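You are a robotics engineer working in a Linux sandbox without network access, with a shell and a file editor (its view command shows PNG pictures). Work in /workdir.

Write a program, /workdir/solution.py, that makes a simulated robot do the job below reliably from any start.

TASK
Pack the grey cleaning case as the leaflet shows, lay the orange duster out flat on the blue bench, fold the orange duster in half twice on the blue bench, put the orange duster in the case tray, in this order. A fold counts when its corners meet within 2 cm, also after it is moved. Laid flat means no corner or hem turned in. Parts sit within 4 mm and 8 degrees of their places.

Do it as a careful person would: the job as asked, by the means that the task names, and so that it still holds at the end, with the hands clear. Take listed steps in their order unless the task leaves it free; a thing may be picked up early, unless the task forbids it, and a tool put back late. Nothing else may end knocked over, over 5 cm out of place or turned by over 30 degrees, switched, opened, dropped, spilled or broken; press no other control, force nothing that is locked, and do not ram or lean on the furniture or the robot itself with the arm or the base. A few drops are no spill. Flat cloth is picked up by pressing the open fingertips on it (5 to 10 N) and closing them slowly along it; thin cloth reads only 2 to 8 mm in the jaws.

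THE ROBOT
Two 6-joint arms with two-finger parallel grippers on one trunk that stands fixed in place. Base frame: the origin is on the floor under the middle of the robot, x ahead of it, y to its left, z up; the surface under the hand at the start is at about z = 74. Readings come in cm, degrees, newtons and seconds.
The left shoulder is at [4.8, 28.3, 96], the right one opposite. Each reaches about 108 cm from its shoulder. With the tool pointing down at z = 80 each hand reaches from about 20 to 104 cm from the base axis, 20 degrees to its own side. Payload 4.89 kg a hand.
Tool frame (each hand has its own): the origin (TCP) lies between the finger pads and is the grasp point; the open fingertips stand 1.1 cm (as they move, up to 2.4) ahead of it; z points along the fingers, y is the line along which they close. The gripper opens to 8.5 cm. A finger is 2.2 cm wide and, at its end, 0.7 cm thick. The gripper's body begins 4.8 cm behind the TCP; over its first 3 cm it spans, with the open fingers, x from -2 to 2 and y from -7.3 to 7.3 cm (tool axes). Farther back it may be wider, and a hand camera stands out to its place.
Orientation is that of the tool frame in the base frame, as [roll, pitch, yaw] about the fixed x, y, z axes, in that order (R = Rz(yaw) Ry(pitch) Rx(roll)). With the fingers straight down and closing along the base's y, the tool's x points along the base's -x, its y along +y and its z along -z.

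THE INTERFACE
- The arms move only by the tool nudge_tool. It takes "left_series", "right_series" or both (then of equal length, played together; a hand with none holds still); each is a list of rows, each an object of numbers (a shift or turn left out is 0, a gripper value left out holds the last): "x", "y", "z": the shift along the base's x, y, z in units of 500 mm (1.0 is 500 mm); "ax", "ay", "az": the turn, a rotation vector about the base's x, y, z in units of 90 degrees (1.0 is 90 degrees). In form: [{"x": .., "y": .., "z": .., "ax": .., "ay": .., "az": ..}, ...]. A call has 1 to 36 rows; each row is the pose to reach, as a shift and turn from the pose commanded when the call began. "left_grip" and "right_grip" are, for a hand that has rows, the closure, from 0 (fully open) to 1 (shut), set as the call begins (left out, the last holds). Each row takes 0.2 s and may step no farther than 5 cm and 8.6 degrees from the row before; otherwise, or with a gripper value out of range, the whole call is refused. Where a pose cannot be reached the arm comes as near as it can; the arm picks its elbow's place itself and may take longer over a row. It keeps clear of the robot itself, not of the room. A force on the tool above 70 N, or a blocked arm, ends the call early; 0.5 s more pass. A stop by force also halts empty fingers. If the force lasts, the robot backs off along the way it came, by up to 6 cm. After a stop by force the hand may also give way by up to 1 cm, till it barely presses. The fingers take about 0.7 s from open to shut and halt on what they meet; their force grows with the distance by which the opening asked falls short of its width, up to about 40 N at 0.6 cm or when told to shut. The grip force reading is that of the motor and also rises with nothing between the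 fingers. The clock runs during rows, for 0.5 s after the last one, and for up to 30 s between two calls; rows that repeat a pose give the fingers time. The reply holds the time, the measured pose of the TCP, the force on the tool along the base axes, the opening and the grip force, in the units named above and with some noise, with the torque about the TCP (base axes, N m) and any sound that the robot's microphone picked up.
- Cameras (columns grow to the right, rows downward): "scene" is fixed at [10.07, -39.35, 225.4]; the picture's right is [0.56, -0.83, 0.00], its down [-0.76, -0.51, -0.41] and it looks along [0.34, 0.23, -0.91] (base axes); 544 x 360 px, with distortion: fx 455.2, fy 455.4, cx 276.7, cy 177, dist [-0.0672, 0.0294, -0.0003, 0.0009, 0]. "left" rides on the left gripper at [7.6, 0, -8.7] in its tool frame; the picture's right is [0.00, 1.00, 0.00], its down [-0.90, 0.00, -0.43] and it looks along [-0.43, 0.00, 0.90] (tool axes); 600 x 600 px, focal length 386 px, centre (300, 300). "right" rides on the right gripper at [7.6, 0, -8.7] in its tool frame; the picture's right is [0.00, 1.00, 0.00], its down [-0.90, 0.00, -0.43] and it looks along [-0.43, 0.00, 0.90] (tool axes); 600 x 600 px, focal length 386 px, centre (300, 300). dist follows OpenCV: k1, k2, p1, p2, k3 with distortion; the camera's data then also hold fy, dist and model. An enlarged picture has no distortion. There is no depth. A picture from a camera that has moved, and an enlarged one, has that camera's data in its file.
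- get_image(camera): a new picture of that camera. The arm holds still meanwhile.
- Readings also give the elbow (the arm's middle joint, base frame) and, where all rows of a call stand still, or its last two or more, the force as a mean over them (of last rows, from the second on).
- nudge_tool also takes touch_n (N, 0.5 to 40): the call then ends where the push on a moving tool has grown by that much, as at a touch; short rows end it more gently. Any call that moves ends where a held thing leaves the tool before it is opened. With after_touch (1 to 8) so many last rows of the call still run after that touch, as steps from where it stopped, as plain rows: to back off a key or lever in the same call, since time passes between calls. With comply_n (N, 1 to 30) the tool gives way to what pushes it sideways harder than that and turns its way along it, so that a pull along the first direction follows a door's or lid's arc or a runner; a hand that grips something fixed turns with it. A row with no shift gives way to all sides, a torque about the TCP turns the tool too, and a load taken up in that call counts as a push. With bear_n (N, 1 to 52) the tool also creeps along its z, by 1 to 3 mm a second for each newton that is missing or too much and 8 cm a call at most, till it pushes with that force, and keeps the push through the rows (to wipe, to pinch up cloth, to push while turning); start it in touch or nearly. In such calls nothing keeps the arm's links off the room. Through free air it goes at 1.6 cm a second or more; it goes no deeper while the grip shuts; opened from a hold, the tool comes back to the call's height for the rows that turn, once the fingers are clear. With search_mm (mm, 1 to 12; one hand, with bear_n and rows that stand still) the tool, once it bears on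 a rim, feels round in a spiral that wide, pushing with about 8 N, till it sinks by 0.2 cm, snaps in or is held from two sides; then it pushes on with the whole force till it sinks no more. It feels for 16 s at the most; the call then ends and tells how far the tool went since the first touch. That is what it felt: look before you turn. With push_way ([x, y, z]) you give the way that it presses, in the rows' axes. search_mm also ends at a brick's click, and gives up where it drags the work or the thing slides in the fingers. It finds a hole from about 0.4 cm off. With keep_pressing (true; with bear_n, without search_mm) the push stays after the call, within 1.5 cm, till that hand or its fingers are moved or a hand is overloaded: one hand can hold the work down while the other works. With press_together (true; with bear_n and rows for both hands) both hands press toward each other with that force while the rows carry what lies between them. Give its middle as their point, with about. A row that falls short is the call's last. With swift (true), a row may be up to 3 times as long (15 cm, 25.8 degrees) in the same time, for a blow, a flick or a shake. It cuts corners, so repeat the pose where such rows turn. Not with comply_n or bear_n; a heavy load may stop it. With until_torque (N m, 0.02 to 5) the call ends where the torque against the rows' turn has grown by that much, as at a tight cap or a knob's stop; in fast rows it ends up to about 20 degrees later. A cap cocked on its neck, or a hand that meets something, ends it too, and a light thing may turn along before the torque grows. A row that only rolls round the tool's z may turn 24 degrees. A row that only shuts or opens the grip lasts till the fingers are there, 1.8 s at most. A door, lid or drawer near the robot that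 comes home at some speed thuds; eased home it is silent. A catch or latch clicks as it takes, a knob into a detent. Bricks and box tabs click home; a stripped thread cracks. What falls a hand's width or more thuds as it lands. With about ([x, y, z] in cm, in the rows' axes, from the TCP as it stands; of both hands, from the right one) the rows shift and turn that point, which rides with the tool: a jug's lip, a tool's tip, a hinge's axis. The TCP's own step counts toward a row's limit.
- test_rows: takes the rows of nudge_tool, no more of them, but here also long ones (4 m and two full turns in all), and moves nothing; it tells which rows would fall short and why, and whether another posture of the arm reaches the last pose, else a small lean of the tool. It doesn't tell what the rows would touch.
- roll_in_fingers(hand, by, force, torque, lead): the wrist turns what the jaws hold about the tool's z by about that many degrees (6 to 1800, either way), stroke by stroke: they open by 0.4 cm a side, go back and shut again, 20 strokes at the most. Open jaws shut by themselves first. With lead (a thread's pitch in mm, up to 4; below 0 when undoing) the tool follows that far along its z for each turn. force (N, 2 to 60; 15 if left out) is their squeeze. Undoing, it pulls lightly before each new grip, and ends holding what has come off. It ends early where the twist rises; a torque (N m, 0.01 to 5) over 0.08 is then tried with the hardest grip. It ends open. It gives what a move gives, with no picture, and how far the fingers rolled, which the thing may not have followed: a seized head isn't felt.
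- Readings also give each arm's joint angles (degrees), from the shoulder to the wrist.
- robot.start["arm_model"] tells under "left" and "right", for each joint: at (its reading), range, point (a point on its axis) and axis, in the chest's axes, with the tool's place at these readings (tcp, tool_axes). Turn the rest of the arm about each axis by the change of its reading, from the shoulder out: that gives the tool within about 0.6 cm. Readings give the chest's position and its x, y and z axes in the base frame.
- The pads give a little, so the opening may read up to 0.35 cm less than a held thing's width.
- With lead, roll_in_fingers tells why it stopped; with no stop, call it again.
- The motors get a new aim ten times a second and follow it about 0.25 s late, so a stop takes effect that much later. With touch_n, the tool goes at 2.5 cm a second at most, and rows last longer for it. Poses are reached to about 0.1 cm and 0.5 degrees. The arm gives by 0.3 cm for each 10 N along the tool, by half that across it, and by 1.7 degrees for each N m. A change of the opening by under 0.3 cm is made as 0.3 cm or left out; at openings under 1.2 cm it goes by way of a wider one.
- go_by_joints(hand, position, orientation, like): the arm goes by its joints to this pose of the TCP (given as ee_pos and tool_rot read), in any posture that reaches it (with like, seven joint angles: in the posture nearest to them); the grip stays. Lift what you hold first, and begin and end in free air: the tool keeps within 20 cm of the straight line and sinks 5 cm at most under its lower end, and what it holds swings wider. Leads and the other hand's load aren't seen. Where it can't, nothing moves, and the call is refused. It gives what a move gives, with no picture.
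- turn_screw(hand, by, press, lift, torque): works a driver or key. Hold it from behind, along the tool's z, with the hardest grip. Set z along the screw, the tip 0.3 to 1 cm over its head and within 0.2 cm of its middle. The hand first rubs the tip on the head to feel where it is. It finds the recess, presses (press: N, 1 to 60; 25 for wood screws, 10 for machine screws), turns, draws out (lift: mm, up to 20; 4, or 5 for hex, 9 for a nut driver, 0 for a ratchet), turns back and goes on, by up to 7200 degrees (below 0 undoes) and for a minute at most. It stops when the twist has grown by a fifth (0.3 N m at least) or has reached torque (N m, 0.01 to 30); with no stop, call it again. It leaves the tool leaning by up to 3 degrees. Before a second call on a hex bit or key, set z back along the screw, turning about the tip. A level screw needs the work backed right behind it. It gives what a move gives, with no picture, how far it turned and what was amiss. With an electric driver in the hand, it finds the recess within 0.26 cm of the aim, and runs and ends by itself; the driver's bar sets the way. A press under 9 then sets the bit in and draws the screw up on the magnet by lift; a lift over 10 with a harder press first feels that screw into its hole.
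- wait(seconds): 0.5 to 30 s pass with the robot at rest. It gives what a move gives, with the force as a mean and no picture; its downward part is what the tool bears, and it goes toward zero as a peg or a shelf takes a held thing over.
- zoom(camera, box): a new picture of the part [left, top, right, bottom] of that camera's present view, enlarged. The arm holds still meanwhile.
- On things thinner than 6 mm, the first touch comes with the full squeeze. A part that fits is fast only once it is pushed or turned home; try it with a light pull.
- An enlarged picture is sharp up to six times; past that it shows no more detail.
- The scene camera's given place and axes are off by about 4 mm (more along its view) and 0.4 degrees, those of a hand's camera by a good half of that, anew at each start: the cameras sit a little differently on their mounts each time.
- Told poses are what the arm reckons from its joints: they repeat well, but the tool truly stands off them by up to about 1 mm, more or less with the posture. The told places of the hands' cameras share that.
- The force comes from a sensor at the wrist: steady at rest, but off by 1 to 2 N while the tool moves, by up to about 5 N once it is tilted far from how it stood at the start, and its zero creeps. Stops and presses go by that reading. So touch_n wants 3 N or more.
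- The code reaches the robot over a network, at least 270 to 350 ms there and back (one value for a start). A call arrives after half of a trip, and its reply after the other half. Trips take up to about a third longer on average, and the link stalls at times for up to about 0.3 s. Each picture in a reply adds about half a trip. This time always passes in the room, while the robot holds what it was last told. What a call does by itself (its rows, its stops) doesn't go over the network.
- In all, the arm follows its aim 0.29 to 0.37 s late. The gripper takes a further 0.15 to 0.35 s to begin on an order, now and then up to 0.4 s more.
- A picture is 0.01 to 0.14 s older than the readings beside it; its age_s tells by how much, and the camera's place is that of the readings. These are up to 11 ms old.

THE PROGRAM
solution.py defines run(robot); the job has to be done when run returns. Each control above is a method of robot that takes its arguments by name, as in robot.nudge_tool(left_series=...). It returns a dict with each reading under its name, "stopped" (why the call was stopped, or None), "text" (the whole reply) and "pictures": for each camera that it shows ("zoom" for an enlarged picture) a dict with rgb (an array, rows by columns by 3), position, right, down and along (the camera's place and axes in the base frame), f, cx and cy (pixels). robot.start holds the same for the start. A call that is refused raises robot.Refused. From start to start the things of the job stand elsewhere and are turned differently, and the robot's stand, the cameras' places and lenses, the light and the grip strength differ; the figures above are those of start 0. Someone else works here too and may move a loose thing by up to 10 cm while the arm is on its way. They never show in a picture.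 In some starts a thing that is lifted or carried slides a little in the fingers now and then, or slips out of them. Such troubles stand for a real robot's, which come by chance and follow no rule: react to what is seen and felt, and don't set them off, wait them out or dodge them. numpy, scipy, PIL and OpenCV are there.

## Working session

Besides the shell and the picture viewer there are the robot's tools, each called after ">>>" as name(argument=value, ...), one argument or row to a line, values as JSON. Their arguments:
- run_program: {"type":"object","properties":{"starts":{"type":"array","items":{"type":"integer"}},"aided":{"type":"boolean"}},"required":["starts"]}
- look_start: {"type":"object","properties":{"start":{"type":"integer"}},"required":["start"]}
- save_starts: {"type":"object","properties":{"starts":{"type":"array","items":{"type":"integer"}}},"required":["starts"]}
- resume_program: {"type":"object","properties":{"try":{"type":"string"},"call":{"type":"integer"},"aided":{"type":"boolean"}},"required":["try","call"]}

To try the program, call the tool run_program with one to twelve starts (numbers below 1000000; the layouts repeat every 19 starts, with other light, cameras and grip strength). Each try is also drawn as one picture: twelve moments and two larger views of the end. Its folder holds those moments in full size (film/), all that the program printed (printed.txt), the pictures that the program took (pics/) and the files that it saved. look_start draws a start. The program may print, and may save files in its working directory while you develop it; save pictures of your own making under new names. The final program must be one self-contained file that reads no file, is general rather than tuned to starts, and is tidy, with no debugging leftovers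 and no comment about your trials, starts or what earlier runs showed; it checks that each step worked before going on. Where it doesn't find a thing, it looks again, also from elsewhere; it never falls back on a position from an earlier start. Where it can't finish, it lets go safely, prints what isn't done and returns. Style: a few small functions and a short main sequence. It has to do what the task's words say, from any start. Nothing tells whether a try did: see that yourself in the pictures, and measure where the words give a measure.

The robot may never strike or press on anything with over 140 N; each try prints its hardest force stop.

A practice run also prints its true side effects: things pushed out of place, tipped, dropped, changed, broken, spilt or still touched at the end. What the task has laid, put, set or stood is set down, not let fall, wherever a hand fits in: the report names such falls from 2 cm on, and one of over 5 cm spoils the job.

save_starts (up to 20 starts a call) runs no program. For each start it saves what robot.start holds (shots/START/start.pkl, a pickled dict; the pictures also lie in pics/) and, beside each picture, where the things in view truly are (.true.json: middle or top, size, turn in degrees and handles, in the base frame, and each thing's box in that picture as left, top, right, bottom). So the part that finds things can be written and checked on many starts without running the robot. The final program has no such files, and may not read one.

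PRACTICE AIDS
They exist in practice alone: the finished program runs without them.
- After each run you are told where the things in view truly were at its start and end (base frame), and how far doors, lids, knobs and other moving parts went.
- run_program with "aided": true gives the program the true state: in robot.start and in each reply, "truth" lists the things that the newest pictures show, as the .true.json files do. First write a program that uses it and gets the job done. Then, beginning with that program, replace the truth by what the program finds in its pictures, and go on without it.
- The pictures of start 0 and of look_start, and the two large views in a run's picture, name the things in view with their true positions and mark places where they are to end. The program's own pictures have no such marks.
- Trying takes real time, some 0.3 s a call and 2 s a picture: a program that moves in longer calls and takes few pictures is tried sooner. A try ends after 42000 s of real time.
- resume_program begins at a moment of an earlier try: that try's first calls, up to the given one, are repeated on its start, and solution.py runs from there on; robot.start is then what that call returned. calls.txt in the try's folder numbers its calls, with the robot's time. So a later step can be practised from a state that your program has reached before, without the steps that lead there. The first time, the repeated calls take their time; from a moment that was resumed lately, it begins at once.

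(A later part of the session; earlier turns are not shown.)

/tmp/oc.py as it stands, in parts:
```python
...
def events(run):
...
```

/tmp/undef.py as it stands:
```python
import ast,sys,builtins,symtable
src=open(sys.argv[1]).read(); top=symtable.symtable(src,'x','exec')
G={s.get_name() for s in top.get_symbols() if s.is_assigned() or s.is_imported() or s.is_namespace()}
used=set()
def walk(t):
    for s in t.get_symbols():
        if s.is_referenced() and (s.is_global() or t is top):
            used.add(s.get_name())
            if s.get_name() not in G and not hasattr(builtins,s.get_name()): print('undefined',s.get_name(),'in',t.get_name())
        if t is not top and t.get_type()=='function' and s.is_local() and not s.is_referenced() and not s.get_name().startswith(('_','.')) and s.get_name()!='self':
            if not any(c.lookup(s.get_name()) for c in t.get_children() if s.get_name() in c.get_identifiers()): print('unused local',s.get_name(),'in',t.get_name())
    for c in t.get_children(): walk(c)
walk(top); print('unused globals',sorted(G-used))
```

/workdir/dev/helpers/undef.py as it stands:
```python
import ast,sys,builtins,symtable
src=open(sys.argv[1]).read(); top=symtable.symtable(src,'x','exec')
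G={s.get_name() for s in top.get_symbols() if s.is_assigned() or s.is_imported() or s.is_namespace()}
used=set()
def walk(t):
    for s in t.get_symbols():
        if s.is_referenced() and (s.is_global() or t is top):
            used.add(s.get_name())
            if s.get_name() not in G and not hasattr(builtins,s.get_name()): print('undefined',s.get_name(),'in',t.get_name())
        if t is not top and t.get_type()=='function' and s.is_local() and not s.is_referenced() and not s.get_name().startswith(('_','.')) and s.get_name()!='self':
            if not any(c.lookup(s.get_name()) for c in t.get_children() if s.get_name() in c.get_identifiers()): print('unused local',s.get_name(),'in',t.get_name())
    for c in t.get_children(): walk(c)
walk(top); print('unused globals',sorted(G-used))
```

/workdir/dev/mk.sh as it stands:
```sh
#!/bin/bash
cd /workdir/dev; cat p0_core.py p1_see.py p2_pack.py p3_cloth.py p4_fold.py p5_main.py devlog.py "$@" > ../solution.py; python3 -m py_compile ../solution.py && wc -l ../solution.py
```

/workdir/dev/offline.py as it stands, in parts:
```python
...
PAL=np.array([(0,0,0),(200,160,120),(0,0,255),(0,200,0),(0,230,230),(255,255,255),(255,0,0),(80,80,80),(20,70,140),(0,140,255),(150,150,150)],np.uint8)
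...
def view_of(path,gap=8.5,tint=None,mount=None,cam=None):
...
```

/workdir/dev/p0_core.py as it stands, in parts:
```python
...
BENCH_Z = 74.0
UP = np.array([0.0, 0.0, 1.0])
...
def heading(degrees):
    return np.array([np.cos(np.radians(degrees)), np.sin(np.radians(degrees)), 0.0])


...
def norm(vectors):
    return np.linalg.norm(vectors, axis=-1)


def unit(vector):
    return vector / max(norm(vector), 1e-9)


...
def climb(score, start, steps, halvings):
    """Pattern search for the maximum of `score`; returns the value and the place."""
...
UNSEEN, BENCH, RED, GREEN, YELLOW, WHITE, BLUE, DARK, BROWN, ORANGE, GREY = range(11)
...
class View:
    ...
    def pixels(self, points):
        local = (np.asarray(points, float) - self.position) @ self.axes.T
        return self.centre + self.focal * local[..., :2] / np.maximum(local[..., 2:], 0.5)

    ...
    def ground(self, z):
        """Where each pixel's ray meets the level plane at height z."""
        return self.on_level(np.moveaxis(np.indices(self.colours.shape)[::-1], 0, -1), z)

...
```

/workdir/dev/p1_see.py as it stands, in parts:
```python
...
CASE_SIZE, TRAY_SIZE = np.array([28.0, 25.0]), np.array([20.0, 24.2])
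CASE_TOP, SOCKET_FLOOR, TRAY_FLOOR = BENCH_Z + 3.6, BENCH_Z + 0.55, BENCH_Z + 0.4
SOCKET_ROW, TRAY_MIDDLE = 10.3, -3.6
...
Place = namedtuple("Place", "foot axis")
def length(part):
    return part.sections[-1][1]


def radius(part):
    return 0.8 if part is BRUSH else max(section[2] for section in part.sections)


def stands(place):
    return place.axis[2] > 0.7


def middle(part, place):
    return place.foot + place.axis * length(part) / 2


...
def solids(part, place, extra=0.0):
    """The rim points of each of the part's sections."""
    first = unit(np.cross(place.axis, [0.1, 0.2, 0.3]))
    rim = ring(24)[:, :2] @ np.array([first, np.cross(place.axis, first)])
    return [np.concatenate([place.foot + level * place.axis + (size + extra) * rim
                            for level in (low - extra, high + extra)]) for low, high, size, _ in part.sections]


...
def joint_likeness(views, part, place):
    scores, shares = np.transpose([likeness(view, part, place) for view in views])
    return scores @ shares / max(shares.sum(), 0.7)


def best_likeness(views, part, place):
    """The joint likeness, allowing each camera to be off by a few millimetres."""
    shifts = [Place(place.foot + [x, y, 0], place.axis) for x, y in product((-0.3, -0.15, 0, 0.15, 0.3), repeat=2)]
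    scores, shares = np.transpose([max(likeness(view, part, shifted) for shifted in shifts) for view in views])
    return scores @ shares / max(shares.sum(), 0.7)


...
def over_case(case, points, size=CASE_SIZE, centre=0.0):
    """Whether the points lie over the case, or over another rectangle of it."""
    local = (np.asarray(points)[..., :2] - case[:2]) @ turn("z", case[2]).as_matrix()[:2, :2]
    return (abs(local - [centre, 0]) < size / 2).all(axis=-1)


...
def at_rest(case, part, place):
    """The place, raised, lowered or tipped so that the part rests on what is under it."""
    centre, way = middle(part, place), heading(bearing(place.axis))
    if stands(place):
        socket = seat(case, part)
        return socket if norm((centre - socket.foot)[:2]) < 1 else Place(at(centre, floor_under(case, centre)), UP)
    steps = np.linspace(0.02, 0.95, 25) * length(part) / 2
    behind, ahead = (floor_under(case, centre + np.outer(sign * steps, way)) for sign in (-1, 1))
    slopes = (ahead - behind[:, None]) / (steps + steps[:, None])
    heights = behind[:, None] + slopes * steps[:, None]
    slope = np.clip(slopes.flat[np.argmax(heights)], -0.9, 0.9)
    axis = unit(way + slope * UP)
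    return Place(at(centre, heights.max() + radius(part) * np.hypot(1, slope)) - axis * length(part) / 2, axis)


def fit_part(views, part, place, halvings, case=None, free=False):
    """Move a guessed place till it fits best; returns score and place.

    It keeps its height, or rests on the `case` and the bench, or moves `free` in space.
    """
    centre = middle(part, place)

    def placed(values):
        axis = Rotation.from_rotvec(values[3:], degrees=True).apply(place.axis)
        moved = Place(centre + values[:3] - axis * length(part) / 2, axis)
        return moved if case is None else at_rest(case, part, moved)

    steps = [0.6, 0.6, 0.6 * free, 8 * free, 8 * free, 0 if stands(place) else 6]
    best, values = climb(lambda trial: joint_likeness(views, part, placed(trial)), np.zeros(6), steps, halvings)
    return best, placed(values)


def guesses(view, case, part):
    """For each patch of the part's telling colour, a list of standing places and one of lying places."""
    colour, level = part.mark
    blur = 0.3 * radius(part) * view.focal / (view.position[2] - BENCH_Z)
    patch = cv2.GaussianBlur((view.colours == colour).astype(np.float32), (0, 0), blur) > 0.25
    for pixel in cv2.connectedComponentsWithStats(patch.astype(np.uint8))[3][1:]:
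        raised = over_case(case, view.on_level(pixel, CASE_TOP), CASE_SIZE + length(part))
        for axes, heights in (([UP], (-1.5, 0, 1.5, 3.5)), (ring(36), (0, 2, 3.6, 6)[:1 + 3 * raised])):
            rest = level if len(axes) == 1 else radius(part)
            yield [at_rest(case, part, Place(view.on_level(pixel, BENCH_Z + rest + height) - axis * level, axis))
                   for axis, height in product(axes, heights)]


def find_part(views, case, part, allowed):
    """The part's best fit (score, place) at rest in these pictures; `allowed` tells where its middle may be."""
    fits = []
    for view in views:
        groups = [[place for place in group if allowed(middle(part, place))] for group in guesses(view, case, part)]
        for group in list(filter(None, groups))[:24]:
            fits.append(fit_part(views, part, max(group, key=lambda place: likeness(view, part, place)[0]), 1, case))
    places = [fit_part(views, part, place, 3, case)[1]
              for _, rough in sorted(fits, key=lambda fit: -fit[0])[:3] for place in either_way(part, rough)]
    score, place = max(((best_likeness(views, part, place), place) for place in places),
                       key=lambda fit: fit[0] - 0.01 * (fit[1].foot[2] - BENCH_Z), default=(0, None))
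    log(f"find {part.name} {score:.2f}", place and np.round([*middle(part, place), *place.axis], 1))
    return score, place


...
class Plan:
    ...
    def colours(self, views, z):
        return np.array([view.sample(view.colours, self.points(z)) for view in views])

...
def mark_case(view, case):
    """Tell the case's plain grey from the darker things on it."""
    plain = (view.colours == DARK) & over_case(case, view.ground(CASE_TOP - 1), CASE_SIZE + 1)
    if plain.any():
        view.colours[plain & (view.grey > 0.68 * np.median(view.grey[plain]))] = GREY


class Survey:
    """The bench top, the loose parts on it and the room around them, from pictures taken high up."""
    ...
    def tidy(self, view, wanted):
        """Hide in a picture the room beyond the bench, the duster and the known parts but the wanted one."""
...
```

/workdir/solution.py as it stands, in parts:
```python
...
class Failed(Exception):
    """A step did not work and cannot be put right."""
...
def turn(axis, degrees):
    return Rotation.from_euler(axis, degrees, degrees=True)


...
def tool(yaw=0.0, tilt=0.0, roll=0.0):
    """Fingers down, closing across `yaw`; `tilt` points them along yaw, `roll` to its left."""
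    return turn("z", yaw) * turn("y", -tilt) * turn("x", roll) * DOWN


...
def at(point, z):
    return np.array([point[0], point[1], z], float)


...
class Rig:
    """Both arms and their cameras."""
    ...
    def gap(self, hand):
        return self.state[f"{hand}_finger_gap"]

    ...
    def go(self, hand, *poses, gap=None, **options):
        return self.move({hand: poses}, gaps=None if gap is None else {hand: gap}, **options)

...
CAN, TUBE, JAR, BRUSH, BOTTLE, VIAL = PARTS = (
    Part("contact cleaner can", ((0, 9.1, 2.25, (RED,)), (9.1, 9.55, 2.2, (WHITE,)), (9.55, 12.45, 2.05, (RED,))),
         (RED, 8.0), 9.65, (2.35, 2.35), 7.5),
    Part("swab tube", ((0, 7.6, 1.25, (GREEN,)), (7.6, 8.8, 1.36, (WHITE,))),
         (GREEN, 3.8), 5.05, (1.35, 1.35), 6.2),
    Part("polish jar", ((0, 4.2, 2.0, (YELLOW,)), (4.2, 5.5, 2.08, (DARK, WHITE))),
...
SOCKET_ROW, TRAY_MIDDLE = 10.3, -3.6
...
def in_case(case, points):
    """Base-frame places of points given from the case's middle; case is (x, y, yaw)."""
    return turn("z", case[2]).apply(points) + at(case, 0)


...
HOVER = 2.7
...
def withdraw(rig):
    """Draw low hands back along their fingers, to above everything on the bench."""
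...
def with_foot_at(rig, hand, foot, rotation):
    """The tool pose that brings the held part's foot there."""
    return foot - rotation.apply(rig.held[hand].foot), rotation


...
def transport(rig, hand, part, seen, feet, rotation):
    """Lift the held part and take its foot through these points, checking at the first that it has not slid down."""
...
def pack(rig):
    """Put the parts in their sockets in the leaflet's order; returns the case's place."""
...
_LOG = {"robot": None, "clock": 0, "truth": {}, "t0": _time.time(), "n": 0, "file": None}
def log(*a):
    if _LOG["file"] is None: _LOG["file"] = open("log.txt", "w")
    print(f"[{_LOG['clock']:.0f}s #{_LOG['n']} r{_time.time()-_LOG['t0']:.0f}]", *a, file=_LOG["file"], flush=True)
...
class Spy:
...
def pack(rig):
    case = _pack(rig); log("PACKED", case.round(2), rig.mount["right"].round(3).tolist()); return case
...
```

View /workdir/view/a.png

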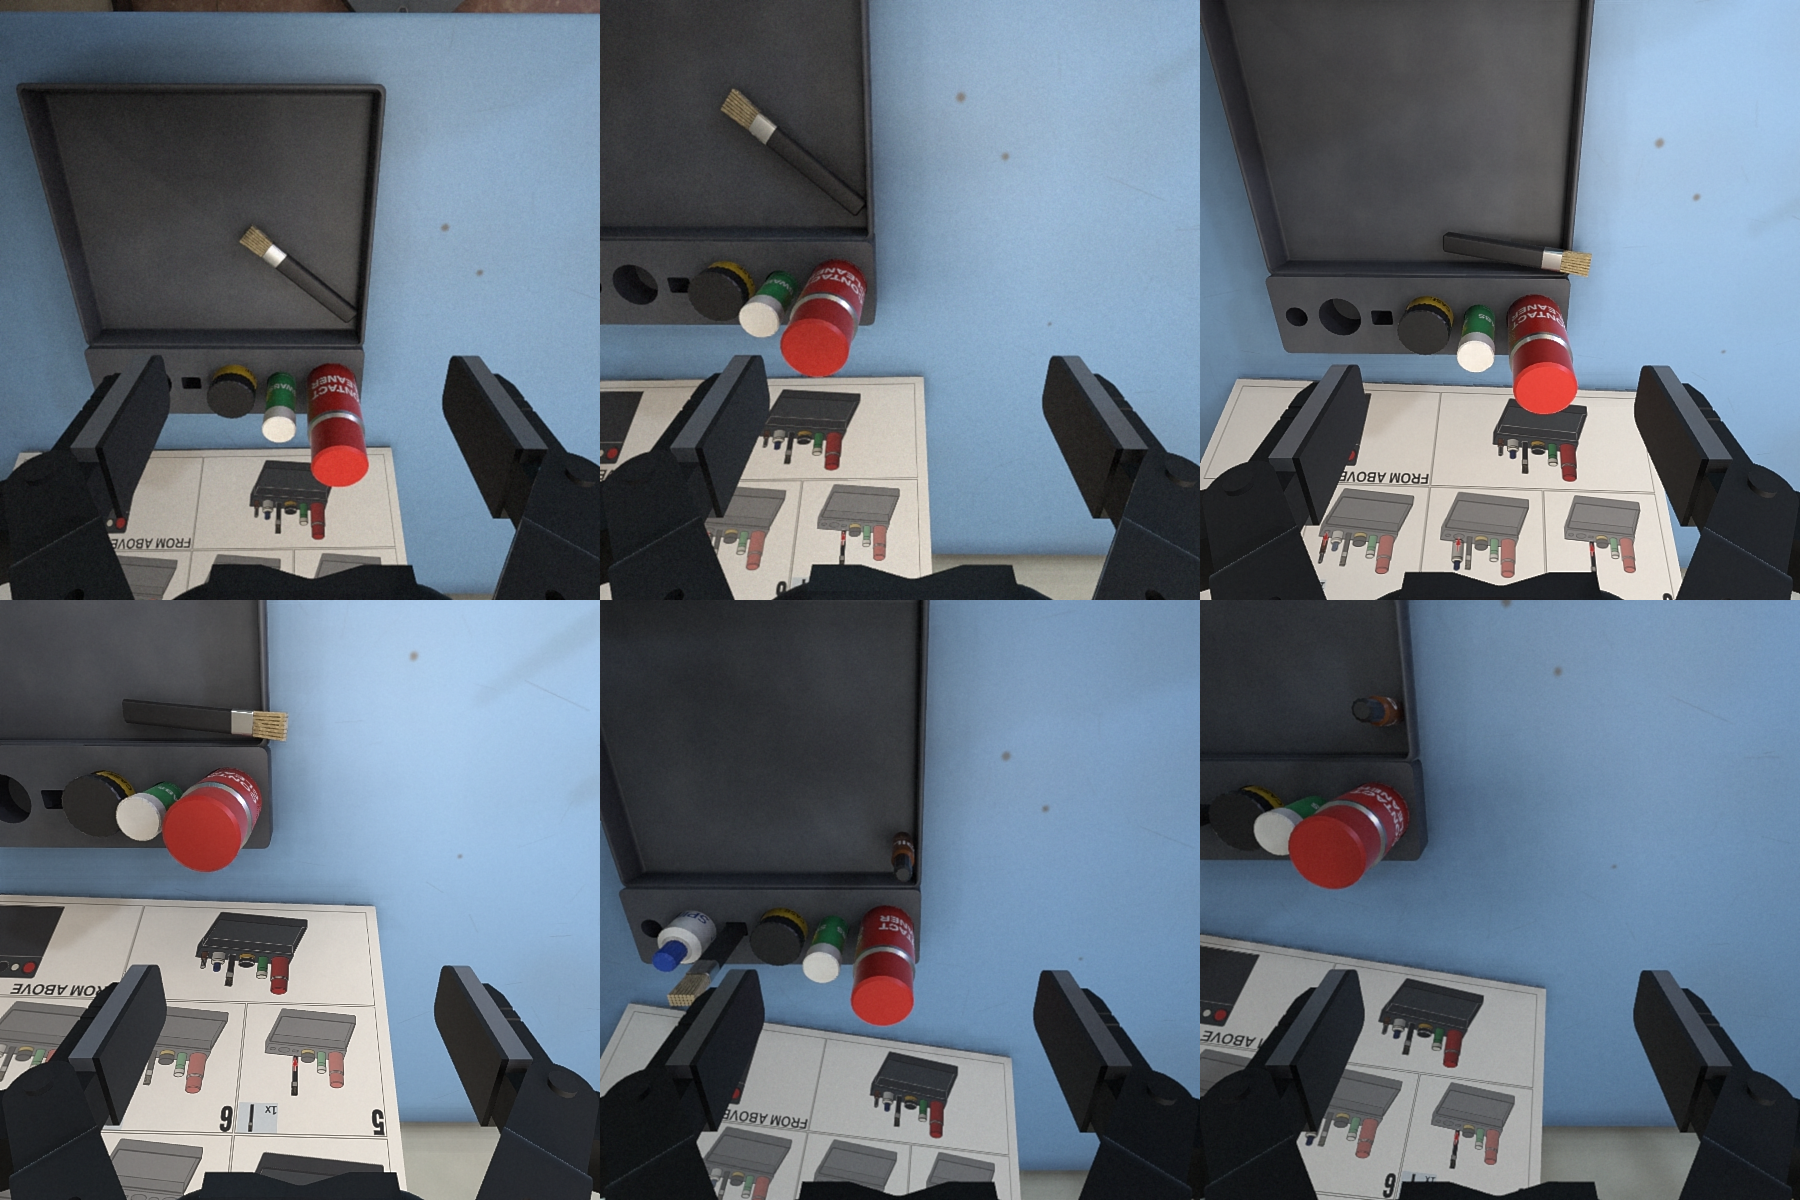

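```bash
cd /workdir; cat > /tmp/oc2.py <<'E'
import sys; sys.argv=['x','none']
exec(open('/tmp/oc.py').read())
ims=[]
for run,k,true in (('078_start95',0,lambda c:Place(c-3.9*UP,UP)),('073_start59',0,lambda c:Place(c-6.1*heading(-122),heading(-122))),('078_start92',0,lambda c:Place(c-6.1*unit(np.array([.1,1,.27])),unit(np.array([.1,1,.27])))),('078_start95',3,lambda c:Place(c+3.9*heading(0),heading(180)))):
    n,part,c,pics,insp,case,mount,old=events(run)[k]
    vs=[view_of(p[:-4],mount=mount if 'right' in p else None) for p in pics]
    seen=Survey(vs,case,PARTS[PARTS.index(part):])
    vi=[seen.tidy(view_of(p[:-4],mount=mount),part) for p in insp]
    T=true(c)
    print(run,case.round(1),'true',[round(f(vi,part,T),2) for f in (joint_likeness,best_likeness)],'rest',(middle(part,at_rest(case,part,T))-c).round(1))
    sc,pl=fit_part(vi,part,T,3,case); print(' refit',round(sc,2),round(best_likeness(vi,part,pl),2),(middle(part,pl)-c).round(1))
    sc,pl=find_part(vi,case,part,lambda q:norm(q-c)<12); print(' found',round(sc,2),round(joint_likeness(vi,part,pl),2),(middle(part,pl)-c).round(1),pl.axis.round(1))
    for v in vi:
        im=PAL[v.colours].copy()
        for P,col in ((T,(0,255,0)),(pl,(255,0,255))):
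            for b in solids(part,P): cv2.polylines(im,[cv2.convexHull(v.pixels(b).round().astype(np.int32))],True,col,1)
        u,w=v.pixels(c).astype(int); im=np.pad(im,((110,110),(110,110),(0,0)))
        ims.append(cv2.resize(im[w:w+220,u:u+220],(440,440),interpolation=cv2.INTER_NEAREST))
cv2.imwrite('/workdir/view/a.png',np.vstack([np.hstack(ims[i:i+4]) for i in range(0,len(ims),4)]))
E
python3 /tmp/oc2.py
```

```text
078_start95 [ 53.3 -44.   -0.2] true [np.float64(0.47), np.float64(0.53)] rest [0. 0. 0.]
 refit 0.49 0.53 [0.  0.1 0. ]
 found 0.54 0.53 [ 2.5  0.3 -0.1] [ 0.8 -0.   0.6]
073_start59 [ 53.3 -29.   -0.3] true [np.float64(0.43), np.float64(0.55)] rest [0.  0.  0.2]
 refit 0.5 0.5 [0.  0.  0.2]
 found 0.52 0.51 [-0.6  0.3  1.8] [-0.5 -0.8 -0.3]
078_start92 [ 53.4 -29.   -0.2] true [np.float64(0.41), np.float64(0.46)] rest [0.  0.  0.7]
 refit 0.43 0.47 [-0.1  0.   0.7]
 found 0.5 0.46 [0.9 0.1 0.7] [-0.1  0.9  0.3]
078_start95 [ 53.3 -44.   -0.2] true [np.float64(0.57), np.float64(0.64)] rest [ 0.  0. -0.]
 refit 0.63 0.63 [ 0.  -0.1 -0. ]
 found 0.53 0.5 [-2.4 -0.2  1.7] [-0.9 -0.3  0.4]
```

View /workdir/view/a.png

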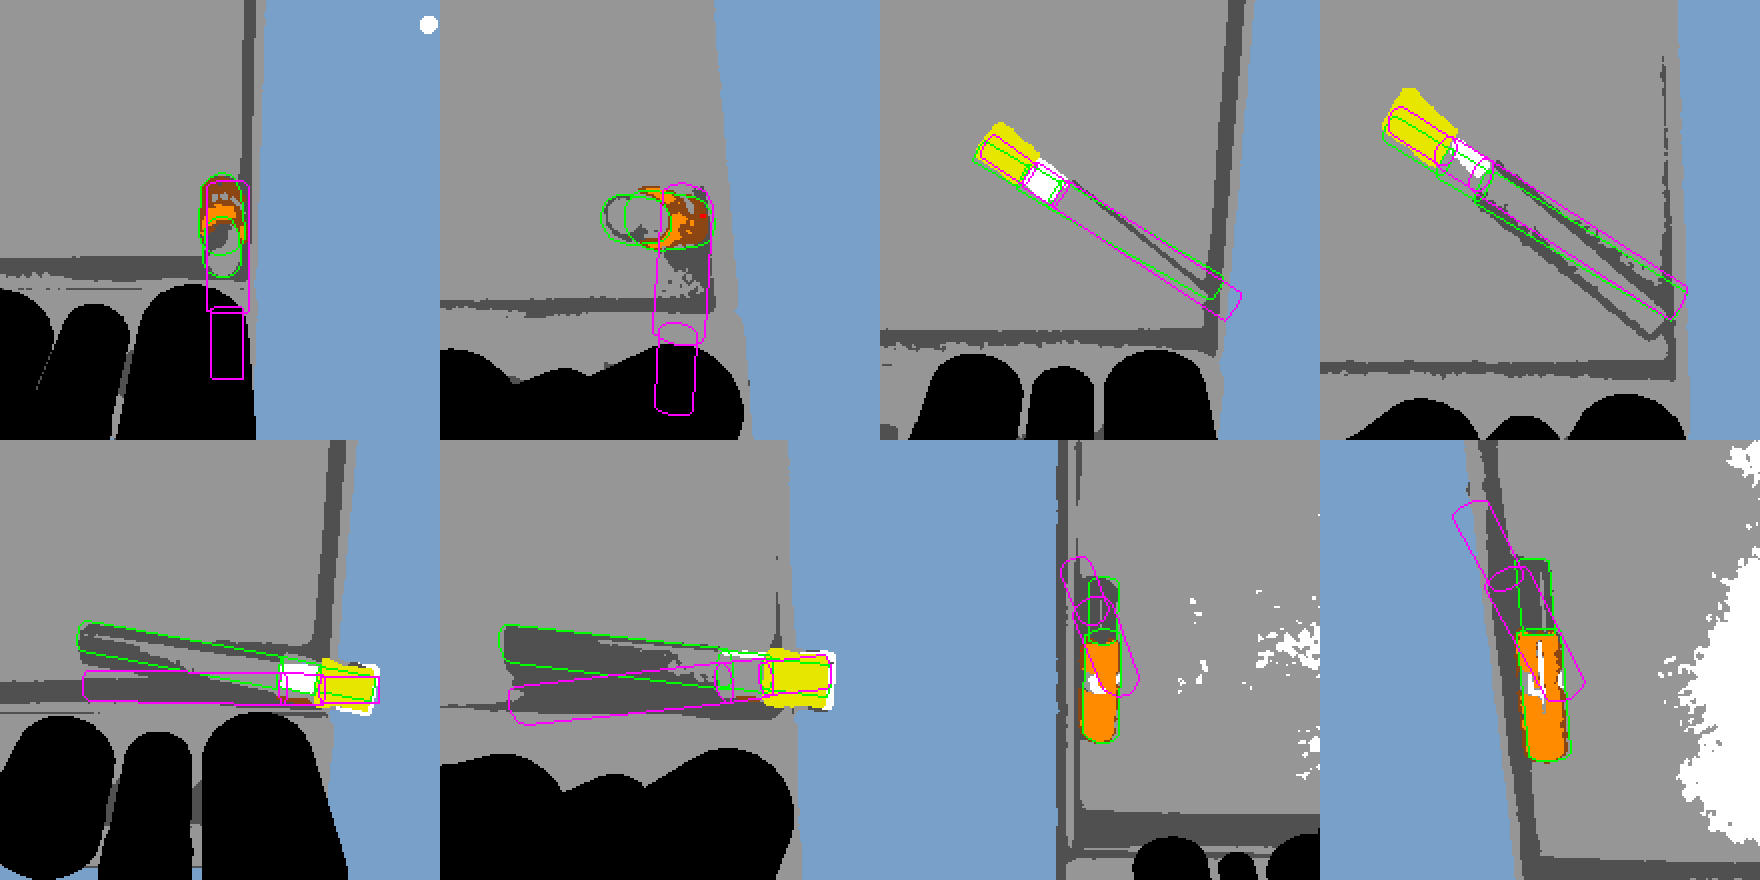

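```bash
cd /workdir/dev; python3 - <<'E'
s=open('p1_see.py').read()
def rep(a,b):
    global s
    assert s.count(a)==1,(a,s.count(a))
    s=s.replace(a,b)
rep('''    """Tell the case's plain grey from the darker things on it."""
    plain = (view.colours == DARK) & over_case(case, view.ground(CASE_TOP - 1), CASE_SIZE + 1)
    if plain.any():
        view.colours[plain & (view.grey > 0.68 * np.median(view.grey[plain]))] = GREY
''','''    """Tell the case's plain grey and the tray's shaded walls from the darker things on it."""
    on_case = over_case(case, view.ground(CASE_TOP - 1), CASE_SIZE + 1)
    walls = (over_case(case, view.ground(CASE_TOP), TRAY_SIZE + 0.6, TRAY_MIDDLE)
             & ~over_case(case, view.ground(TRAY_FLOOR), TRAY_SIZE - 0.6, TRAY_MIDDLE))
    plain = (view.colours == DARK) & on_case
    if plain.any():
        view.colours[plain & (walls | (view.grey > 0.68 * np.median(view.grey[plain])))] = GREY
    view.colours[on_case & (view.colours == ORANGE)] = BROWN
''')
rep("steps = np.linspace(0.02, 0.95, 25) * length(part) / 2","steps = np.linspace(0.1, length(part) / 2 - 0.7, 25)")
a=s.index('def fit_part('); b=s.index('def guesses(')
s=s[:a]+'''def oddness(part, place):
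    """A small handicap for a lying part that does not lie flat on the bench."""
    return 0 if stands(place) else 0.015 * (middle(part, place)[2] - radius(part) - BENCH_Z)


def fit_part(views, part, place, halvings, case=None, free=False):
    """Move a guessed place till it fits best; returns score and place.

    It keeps its height, or rests on the `case` and the bench, or moves `free` in space.
    """
    centre = middle(part, place)

    def placed(values):
        axis = Rotation.from_rotvec(values[3:], degrees=True).apply(place.axis)
        moved = Place(centre + values[:3] - axis * length(part) / 2, axis)
        return moved if case is None else at_rest(case, part, moved)

    def merit(values):
        trial = placed(values)
        return joint_likeness(views, part, trial) - oddness(part, trial)

    steps = [0.6, 0.6, 0.6 * free, 8 * free, 8 * free, 0 if stands(place) else 6]
    best, values = climb(merit, np.zeros(6), steps, halvings)
    return best, placed(values)


'''+s[b:]
rep('''    score, place = max(((best_likeness(views, part, place), place) for place in places),
                       key=lambda fit: fit[0] - 0.01 * (fit[1].foot[2] - BENCH_Z), default=(0, None))''','''    score, place = max(((best_likeness(views, part, place) - oddness(part, place), place) for place in places),
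                       key=lambda fit: fit[0], default=(0, None))''')
open('p1_see.py','w').write(s)
E
cd /workdir; python3 /tmp/oc2.py; python3 /tmp/oc.py
```

```text
078_start95 [ 53.3 -44.   -0.2] true [np.float64(0.56), np.float64(0.57)] rest [0. 0. 0.]
 refit 0.56 0.57 [0. 0. 0.]
 found 0.57 0.55 [-0.1  0.   0. ] [0. 0. 1.]
073_start59 [ 53.3 -29.   -0.3] true [np.float64(0.43), np.float64(0.55)] rest [0.  0.  0.2]
 refit 0.51 0.52 [0.  0.  0.2]
 found 0.54 0.54 [-0.3  0.2  0.2] [-0.5 -0.8  0. ]
078_start92 [ 53.4 -29.   -0.2] true [np.float64(0.46), np.float64(0.48)] rest [0.  0.  0.6]
 refit 0.45 0.51 [-0.1  0.   0.6]
 found 0.46 0.46 [0.7 0.  0.6] [0.  0.9 0.3]
078_start95 [ 53.3 -44.   -0.2] true [np.float64(0.81), np.float64(0.85)] rest [ 0.  0. -0.]
 refit 0.85 0.86 [ 0.  -0.1 -0. ]
 found 0.85 0.85 [-0.1 -0.1 -0. ] [-1.  0.  0.]
073_59 #96  brush true [ 54.  -22.1  75. ] survey [-0.4 -0.   0.2] [-0.5 -0.8  0. ] 1.1s | insp 0.54 [-0.3  0.2  0.2] [-0.5 -0.8  0. ] loose 0.55 [-0.3  0.2 -0.1] [(-123.0, 8.5), (57.0, 8.5)]
073_66 #97  brush true [ 51.3 -32.9  77.2] survey [ 0.1  0.1 -0. ] [0.9 0.2 0.3] 1.2s | insp 0.54 [ 0.1 -0.  -0. ] [0.9 0.2 0.3] loose 0.58 [ 0.1 -0.  -0.2] [None, (11.5, 1.8)]
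073_66 #109  brush true [ 51.4 -32.8  77.2] survey [ 0. -0. -0.] [0.9 0.2 0.3] 1.1s | insp 0.53 [ 0.  -0.1 -0. ] [0.9 0.2 0.3] loose 0.57 [ 0.  -0.1 -0. ] [None, (11.5, 1.8)]
077_87 #41 b tube true [ 66.4 -38.5  75.7] survey [-0.   0.2  0.1] [-0. -1.  0.] 1.7s | insp 0.66 [-0.   0.2  0.1] [-0.1 -1.   0. ] loose 0.66 [-0.   0.2 -0.1] [None, None]
077_87 #53 b tube true [ 64.9 -38.4  75.7] survey [-0.1  0.2  0.1] [-0.1 -1.   0. ] 1.6s | insp 0.72 [-0.   0.3  0.1] [-0.1 -1.   0. ] loose 0.72 [-0.   0.3  0.1] [None, (-93.0, 5.3)]
078_92 #120  brush true [ 58.1 -21.1  76.4] survey [-0.4  0.1  0.6] [0.  0.9 0.3] 1.2s | insp 0.46 [0.7 0.  0.6] [0.  0.9 0.3] loose 0.51 [ 0.7  0.  -0.3] [None, None]
078_92 #132  brush true [ 58.1 -21.1  76.4] survey [-0.4  0.1  0.6] [0.  0.9 0.3] 1.2s
078_92 #135  brush true [ 58.1 -21.1  76.4] survey [ 0.1 -0.   0.6] [0.1 0.9 0.3] 1.7s | insp 0.45 [ 0.5 -0.2  0.6] [-0.   1.   0.3] loose 0.49 [ 0.5 -0.2  0.6] [None, None]
078_92 #147  brush true [ 58.1 -21.2  76.4] survey [-0.2  0.2  0.6] [0.  0.9 0.3] 1.2s
078_95 #127 l vial true [ 56.7 -33.1  78.3] survey [ 0.1 -0.2  0. ] [0. 0. 1.] 0.6s | insp 0.57 [-0.1  0.   0. ] [0. 0. 1.] loose 0.57 [-0.1  0.   0.6] [None, (0, 0)]
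078_95 #139 l vial true [ 50.3 -54.9  75.3] survey [-0.2 -0.2 -0. ] [-1.   0.1  0. ] 0.4s | insp 0.78 [-0.1 -0.  -0. ] [-1.  0.  0.] loose 0.80 [-0.1 -0.  -0. ] [None, None]
078_95 #153 l vial true [ 50.3 -54.9  75.3] survey [-0.2  0.  -0. ] [-1.   0.1  0. ] 0.9s | insp 0.84 [-0.1 -0.1 -0. ] [-1.  0.  0.] loose 0.87 [-0.1 -0.1 -0. ] [None, None]
078_95 #167 l vial true [ 50.3 -54.9  75.3] survey [-0.2  0.1 -0. ] [-1.  0.  0.] 1.0s | insp 0.85 [-0.1 -0.1 -0. ] [-1.  0.  0.] loose 0.87 [-0.1 -0.1 -0. ] [None, None]
```

```bash
cd /workdir/dev; cat > x14.py <<'E'

_insert, _dropped = insert, set()
def insert(rig, part, seen):
    rng = np.random.default_rng(int(abs(rig.robot.start["left_ee_pos"][0] * 1000)) + PARTS.index(part))
    if part not in _dropped and rng.random() < (0.45, 0.7, 0.45, 0.9, 0.7, 0.9)[PARTS.index(part)]:
        _dropped.add(part)
        yaw = 0 if part is BRUSH and rig.gap("right") > 1.4 else 90
        way = np.array([(SOCKET_ROW - 7, 17), (SOCKET_ROW - 7, 12), (SOCKET_ROW - 7, part.socket), (SOCKET_ROW, part.socket)])
        t = rng.uniform(0.3, 2.7)
        pts = [np.array([np.interp(u, range(4), c) for c in way.T]) for u in (0, *[k for k in (1, 2) if k < t - 0.3], t - 0.3, t + 0.3)]
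        feet = [in_case(seen.case, [*p, CASE_TOP + HOVER]) for p in pts]
        rot = tool(yaw + seen.case[2])
        transport(rig, "right", part, seen, feet[:-1], rot)
        log("DROP", part.name, np.round(pts[-2], 1))
        rig.go("right", with_foot_at(rig, "right", feet[-1], rot), gap=2 * radius(part) + 0.7, settle=3, speed=12)
        del rig.held["right"]
        raise Failed("dropped on purpose")
    return _insert(rig, part, seen)

_inspect = inspect
def inspect(rig, hand, part, seen):
    try: _inspect(rig, hand, part, seen)
    finally:
        t = [v for k, v in _LOG["truth"].items() if part.name in k]
        if t: log("  INSPECT err", np.round(middle(part, seen.places[part]) - t[0]["centre"], 1), "local", np.round(turn("z", -seen.case[2]).apply(np.array(t[0]["centre"]) - at(seen.case, 74)), 1), seen.places[part].axis.round(1))

def run(robot):
    rig = Rig(Spy(robot))
    try:
        pack(rig); log("PACKED"); print("packed")
    except Failed as failure:
        log("GAVE UP", failure); print("gave up", failure)
    withdraw(rig)
E
./mk.sh x14.py; python3 /tmp/undef.py ../solution.py
```

```text
1789 ../solution.py
unused local position in play
unused local rotation in play
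unused local times in move
unused local rows in grip
unused local position in hulls
unused local rotation in hulls
unused local extra in solids
unused local rim in solids
unused local size in solids
unused local level in likeness
unused local part in joint_likeness
unused local place in joint_likeness
unused local place in best_likeness
unused local shifts in best_likeness
unused local rest in guesses
unused local allowed in find_part
unused local start in fit_case
unused local z in colours
unused local along in trace
unused local spot in look_down
unused local height in look_down
unused local case in reach_down
unused local centre in reach_down
unused local layers in pinch
unused local above in pinch
unused local weak in pinch
unused local rotation in carry
unused local route in put_cloth_down
unused local end in lay_route
unused local way in lay_route
unused local held in likeliest_hem
unused local distance in draw_in
unused local centre in smooth
unused local steps in smooth
unused local way in smooth
unused local position in move
unused local s in _note
unused local c in fold_truth
unused local R in fold_truth
unused local point in corners_from
unused local way in insert
unused local u in insert
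unused globals ['BOTTLE', 'CAN', 'JAR', 'TUBE', 'VIAL', 'cloth_truth', 'corners_from', 'fold_truth', 'resumed', 'run']
```

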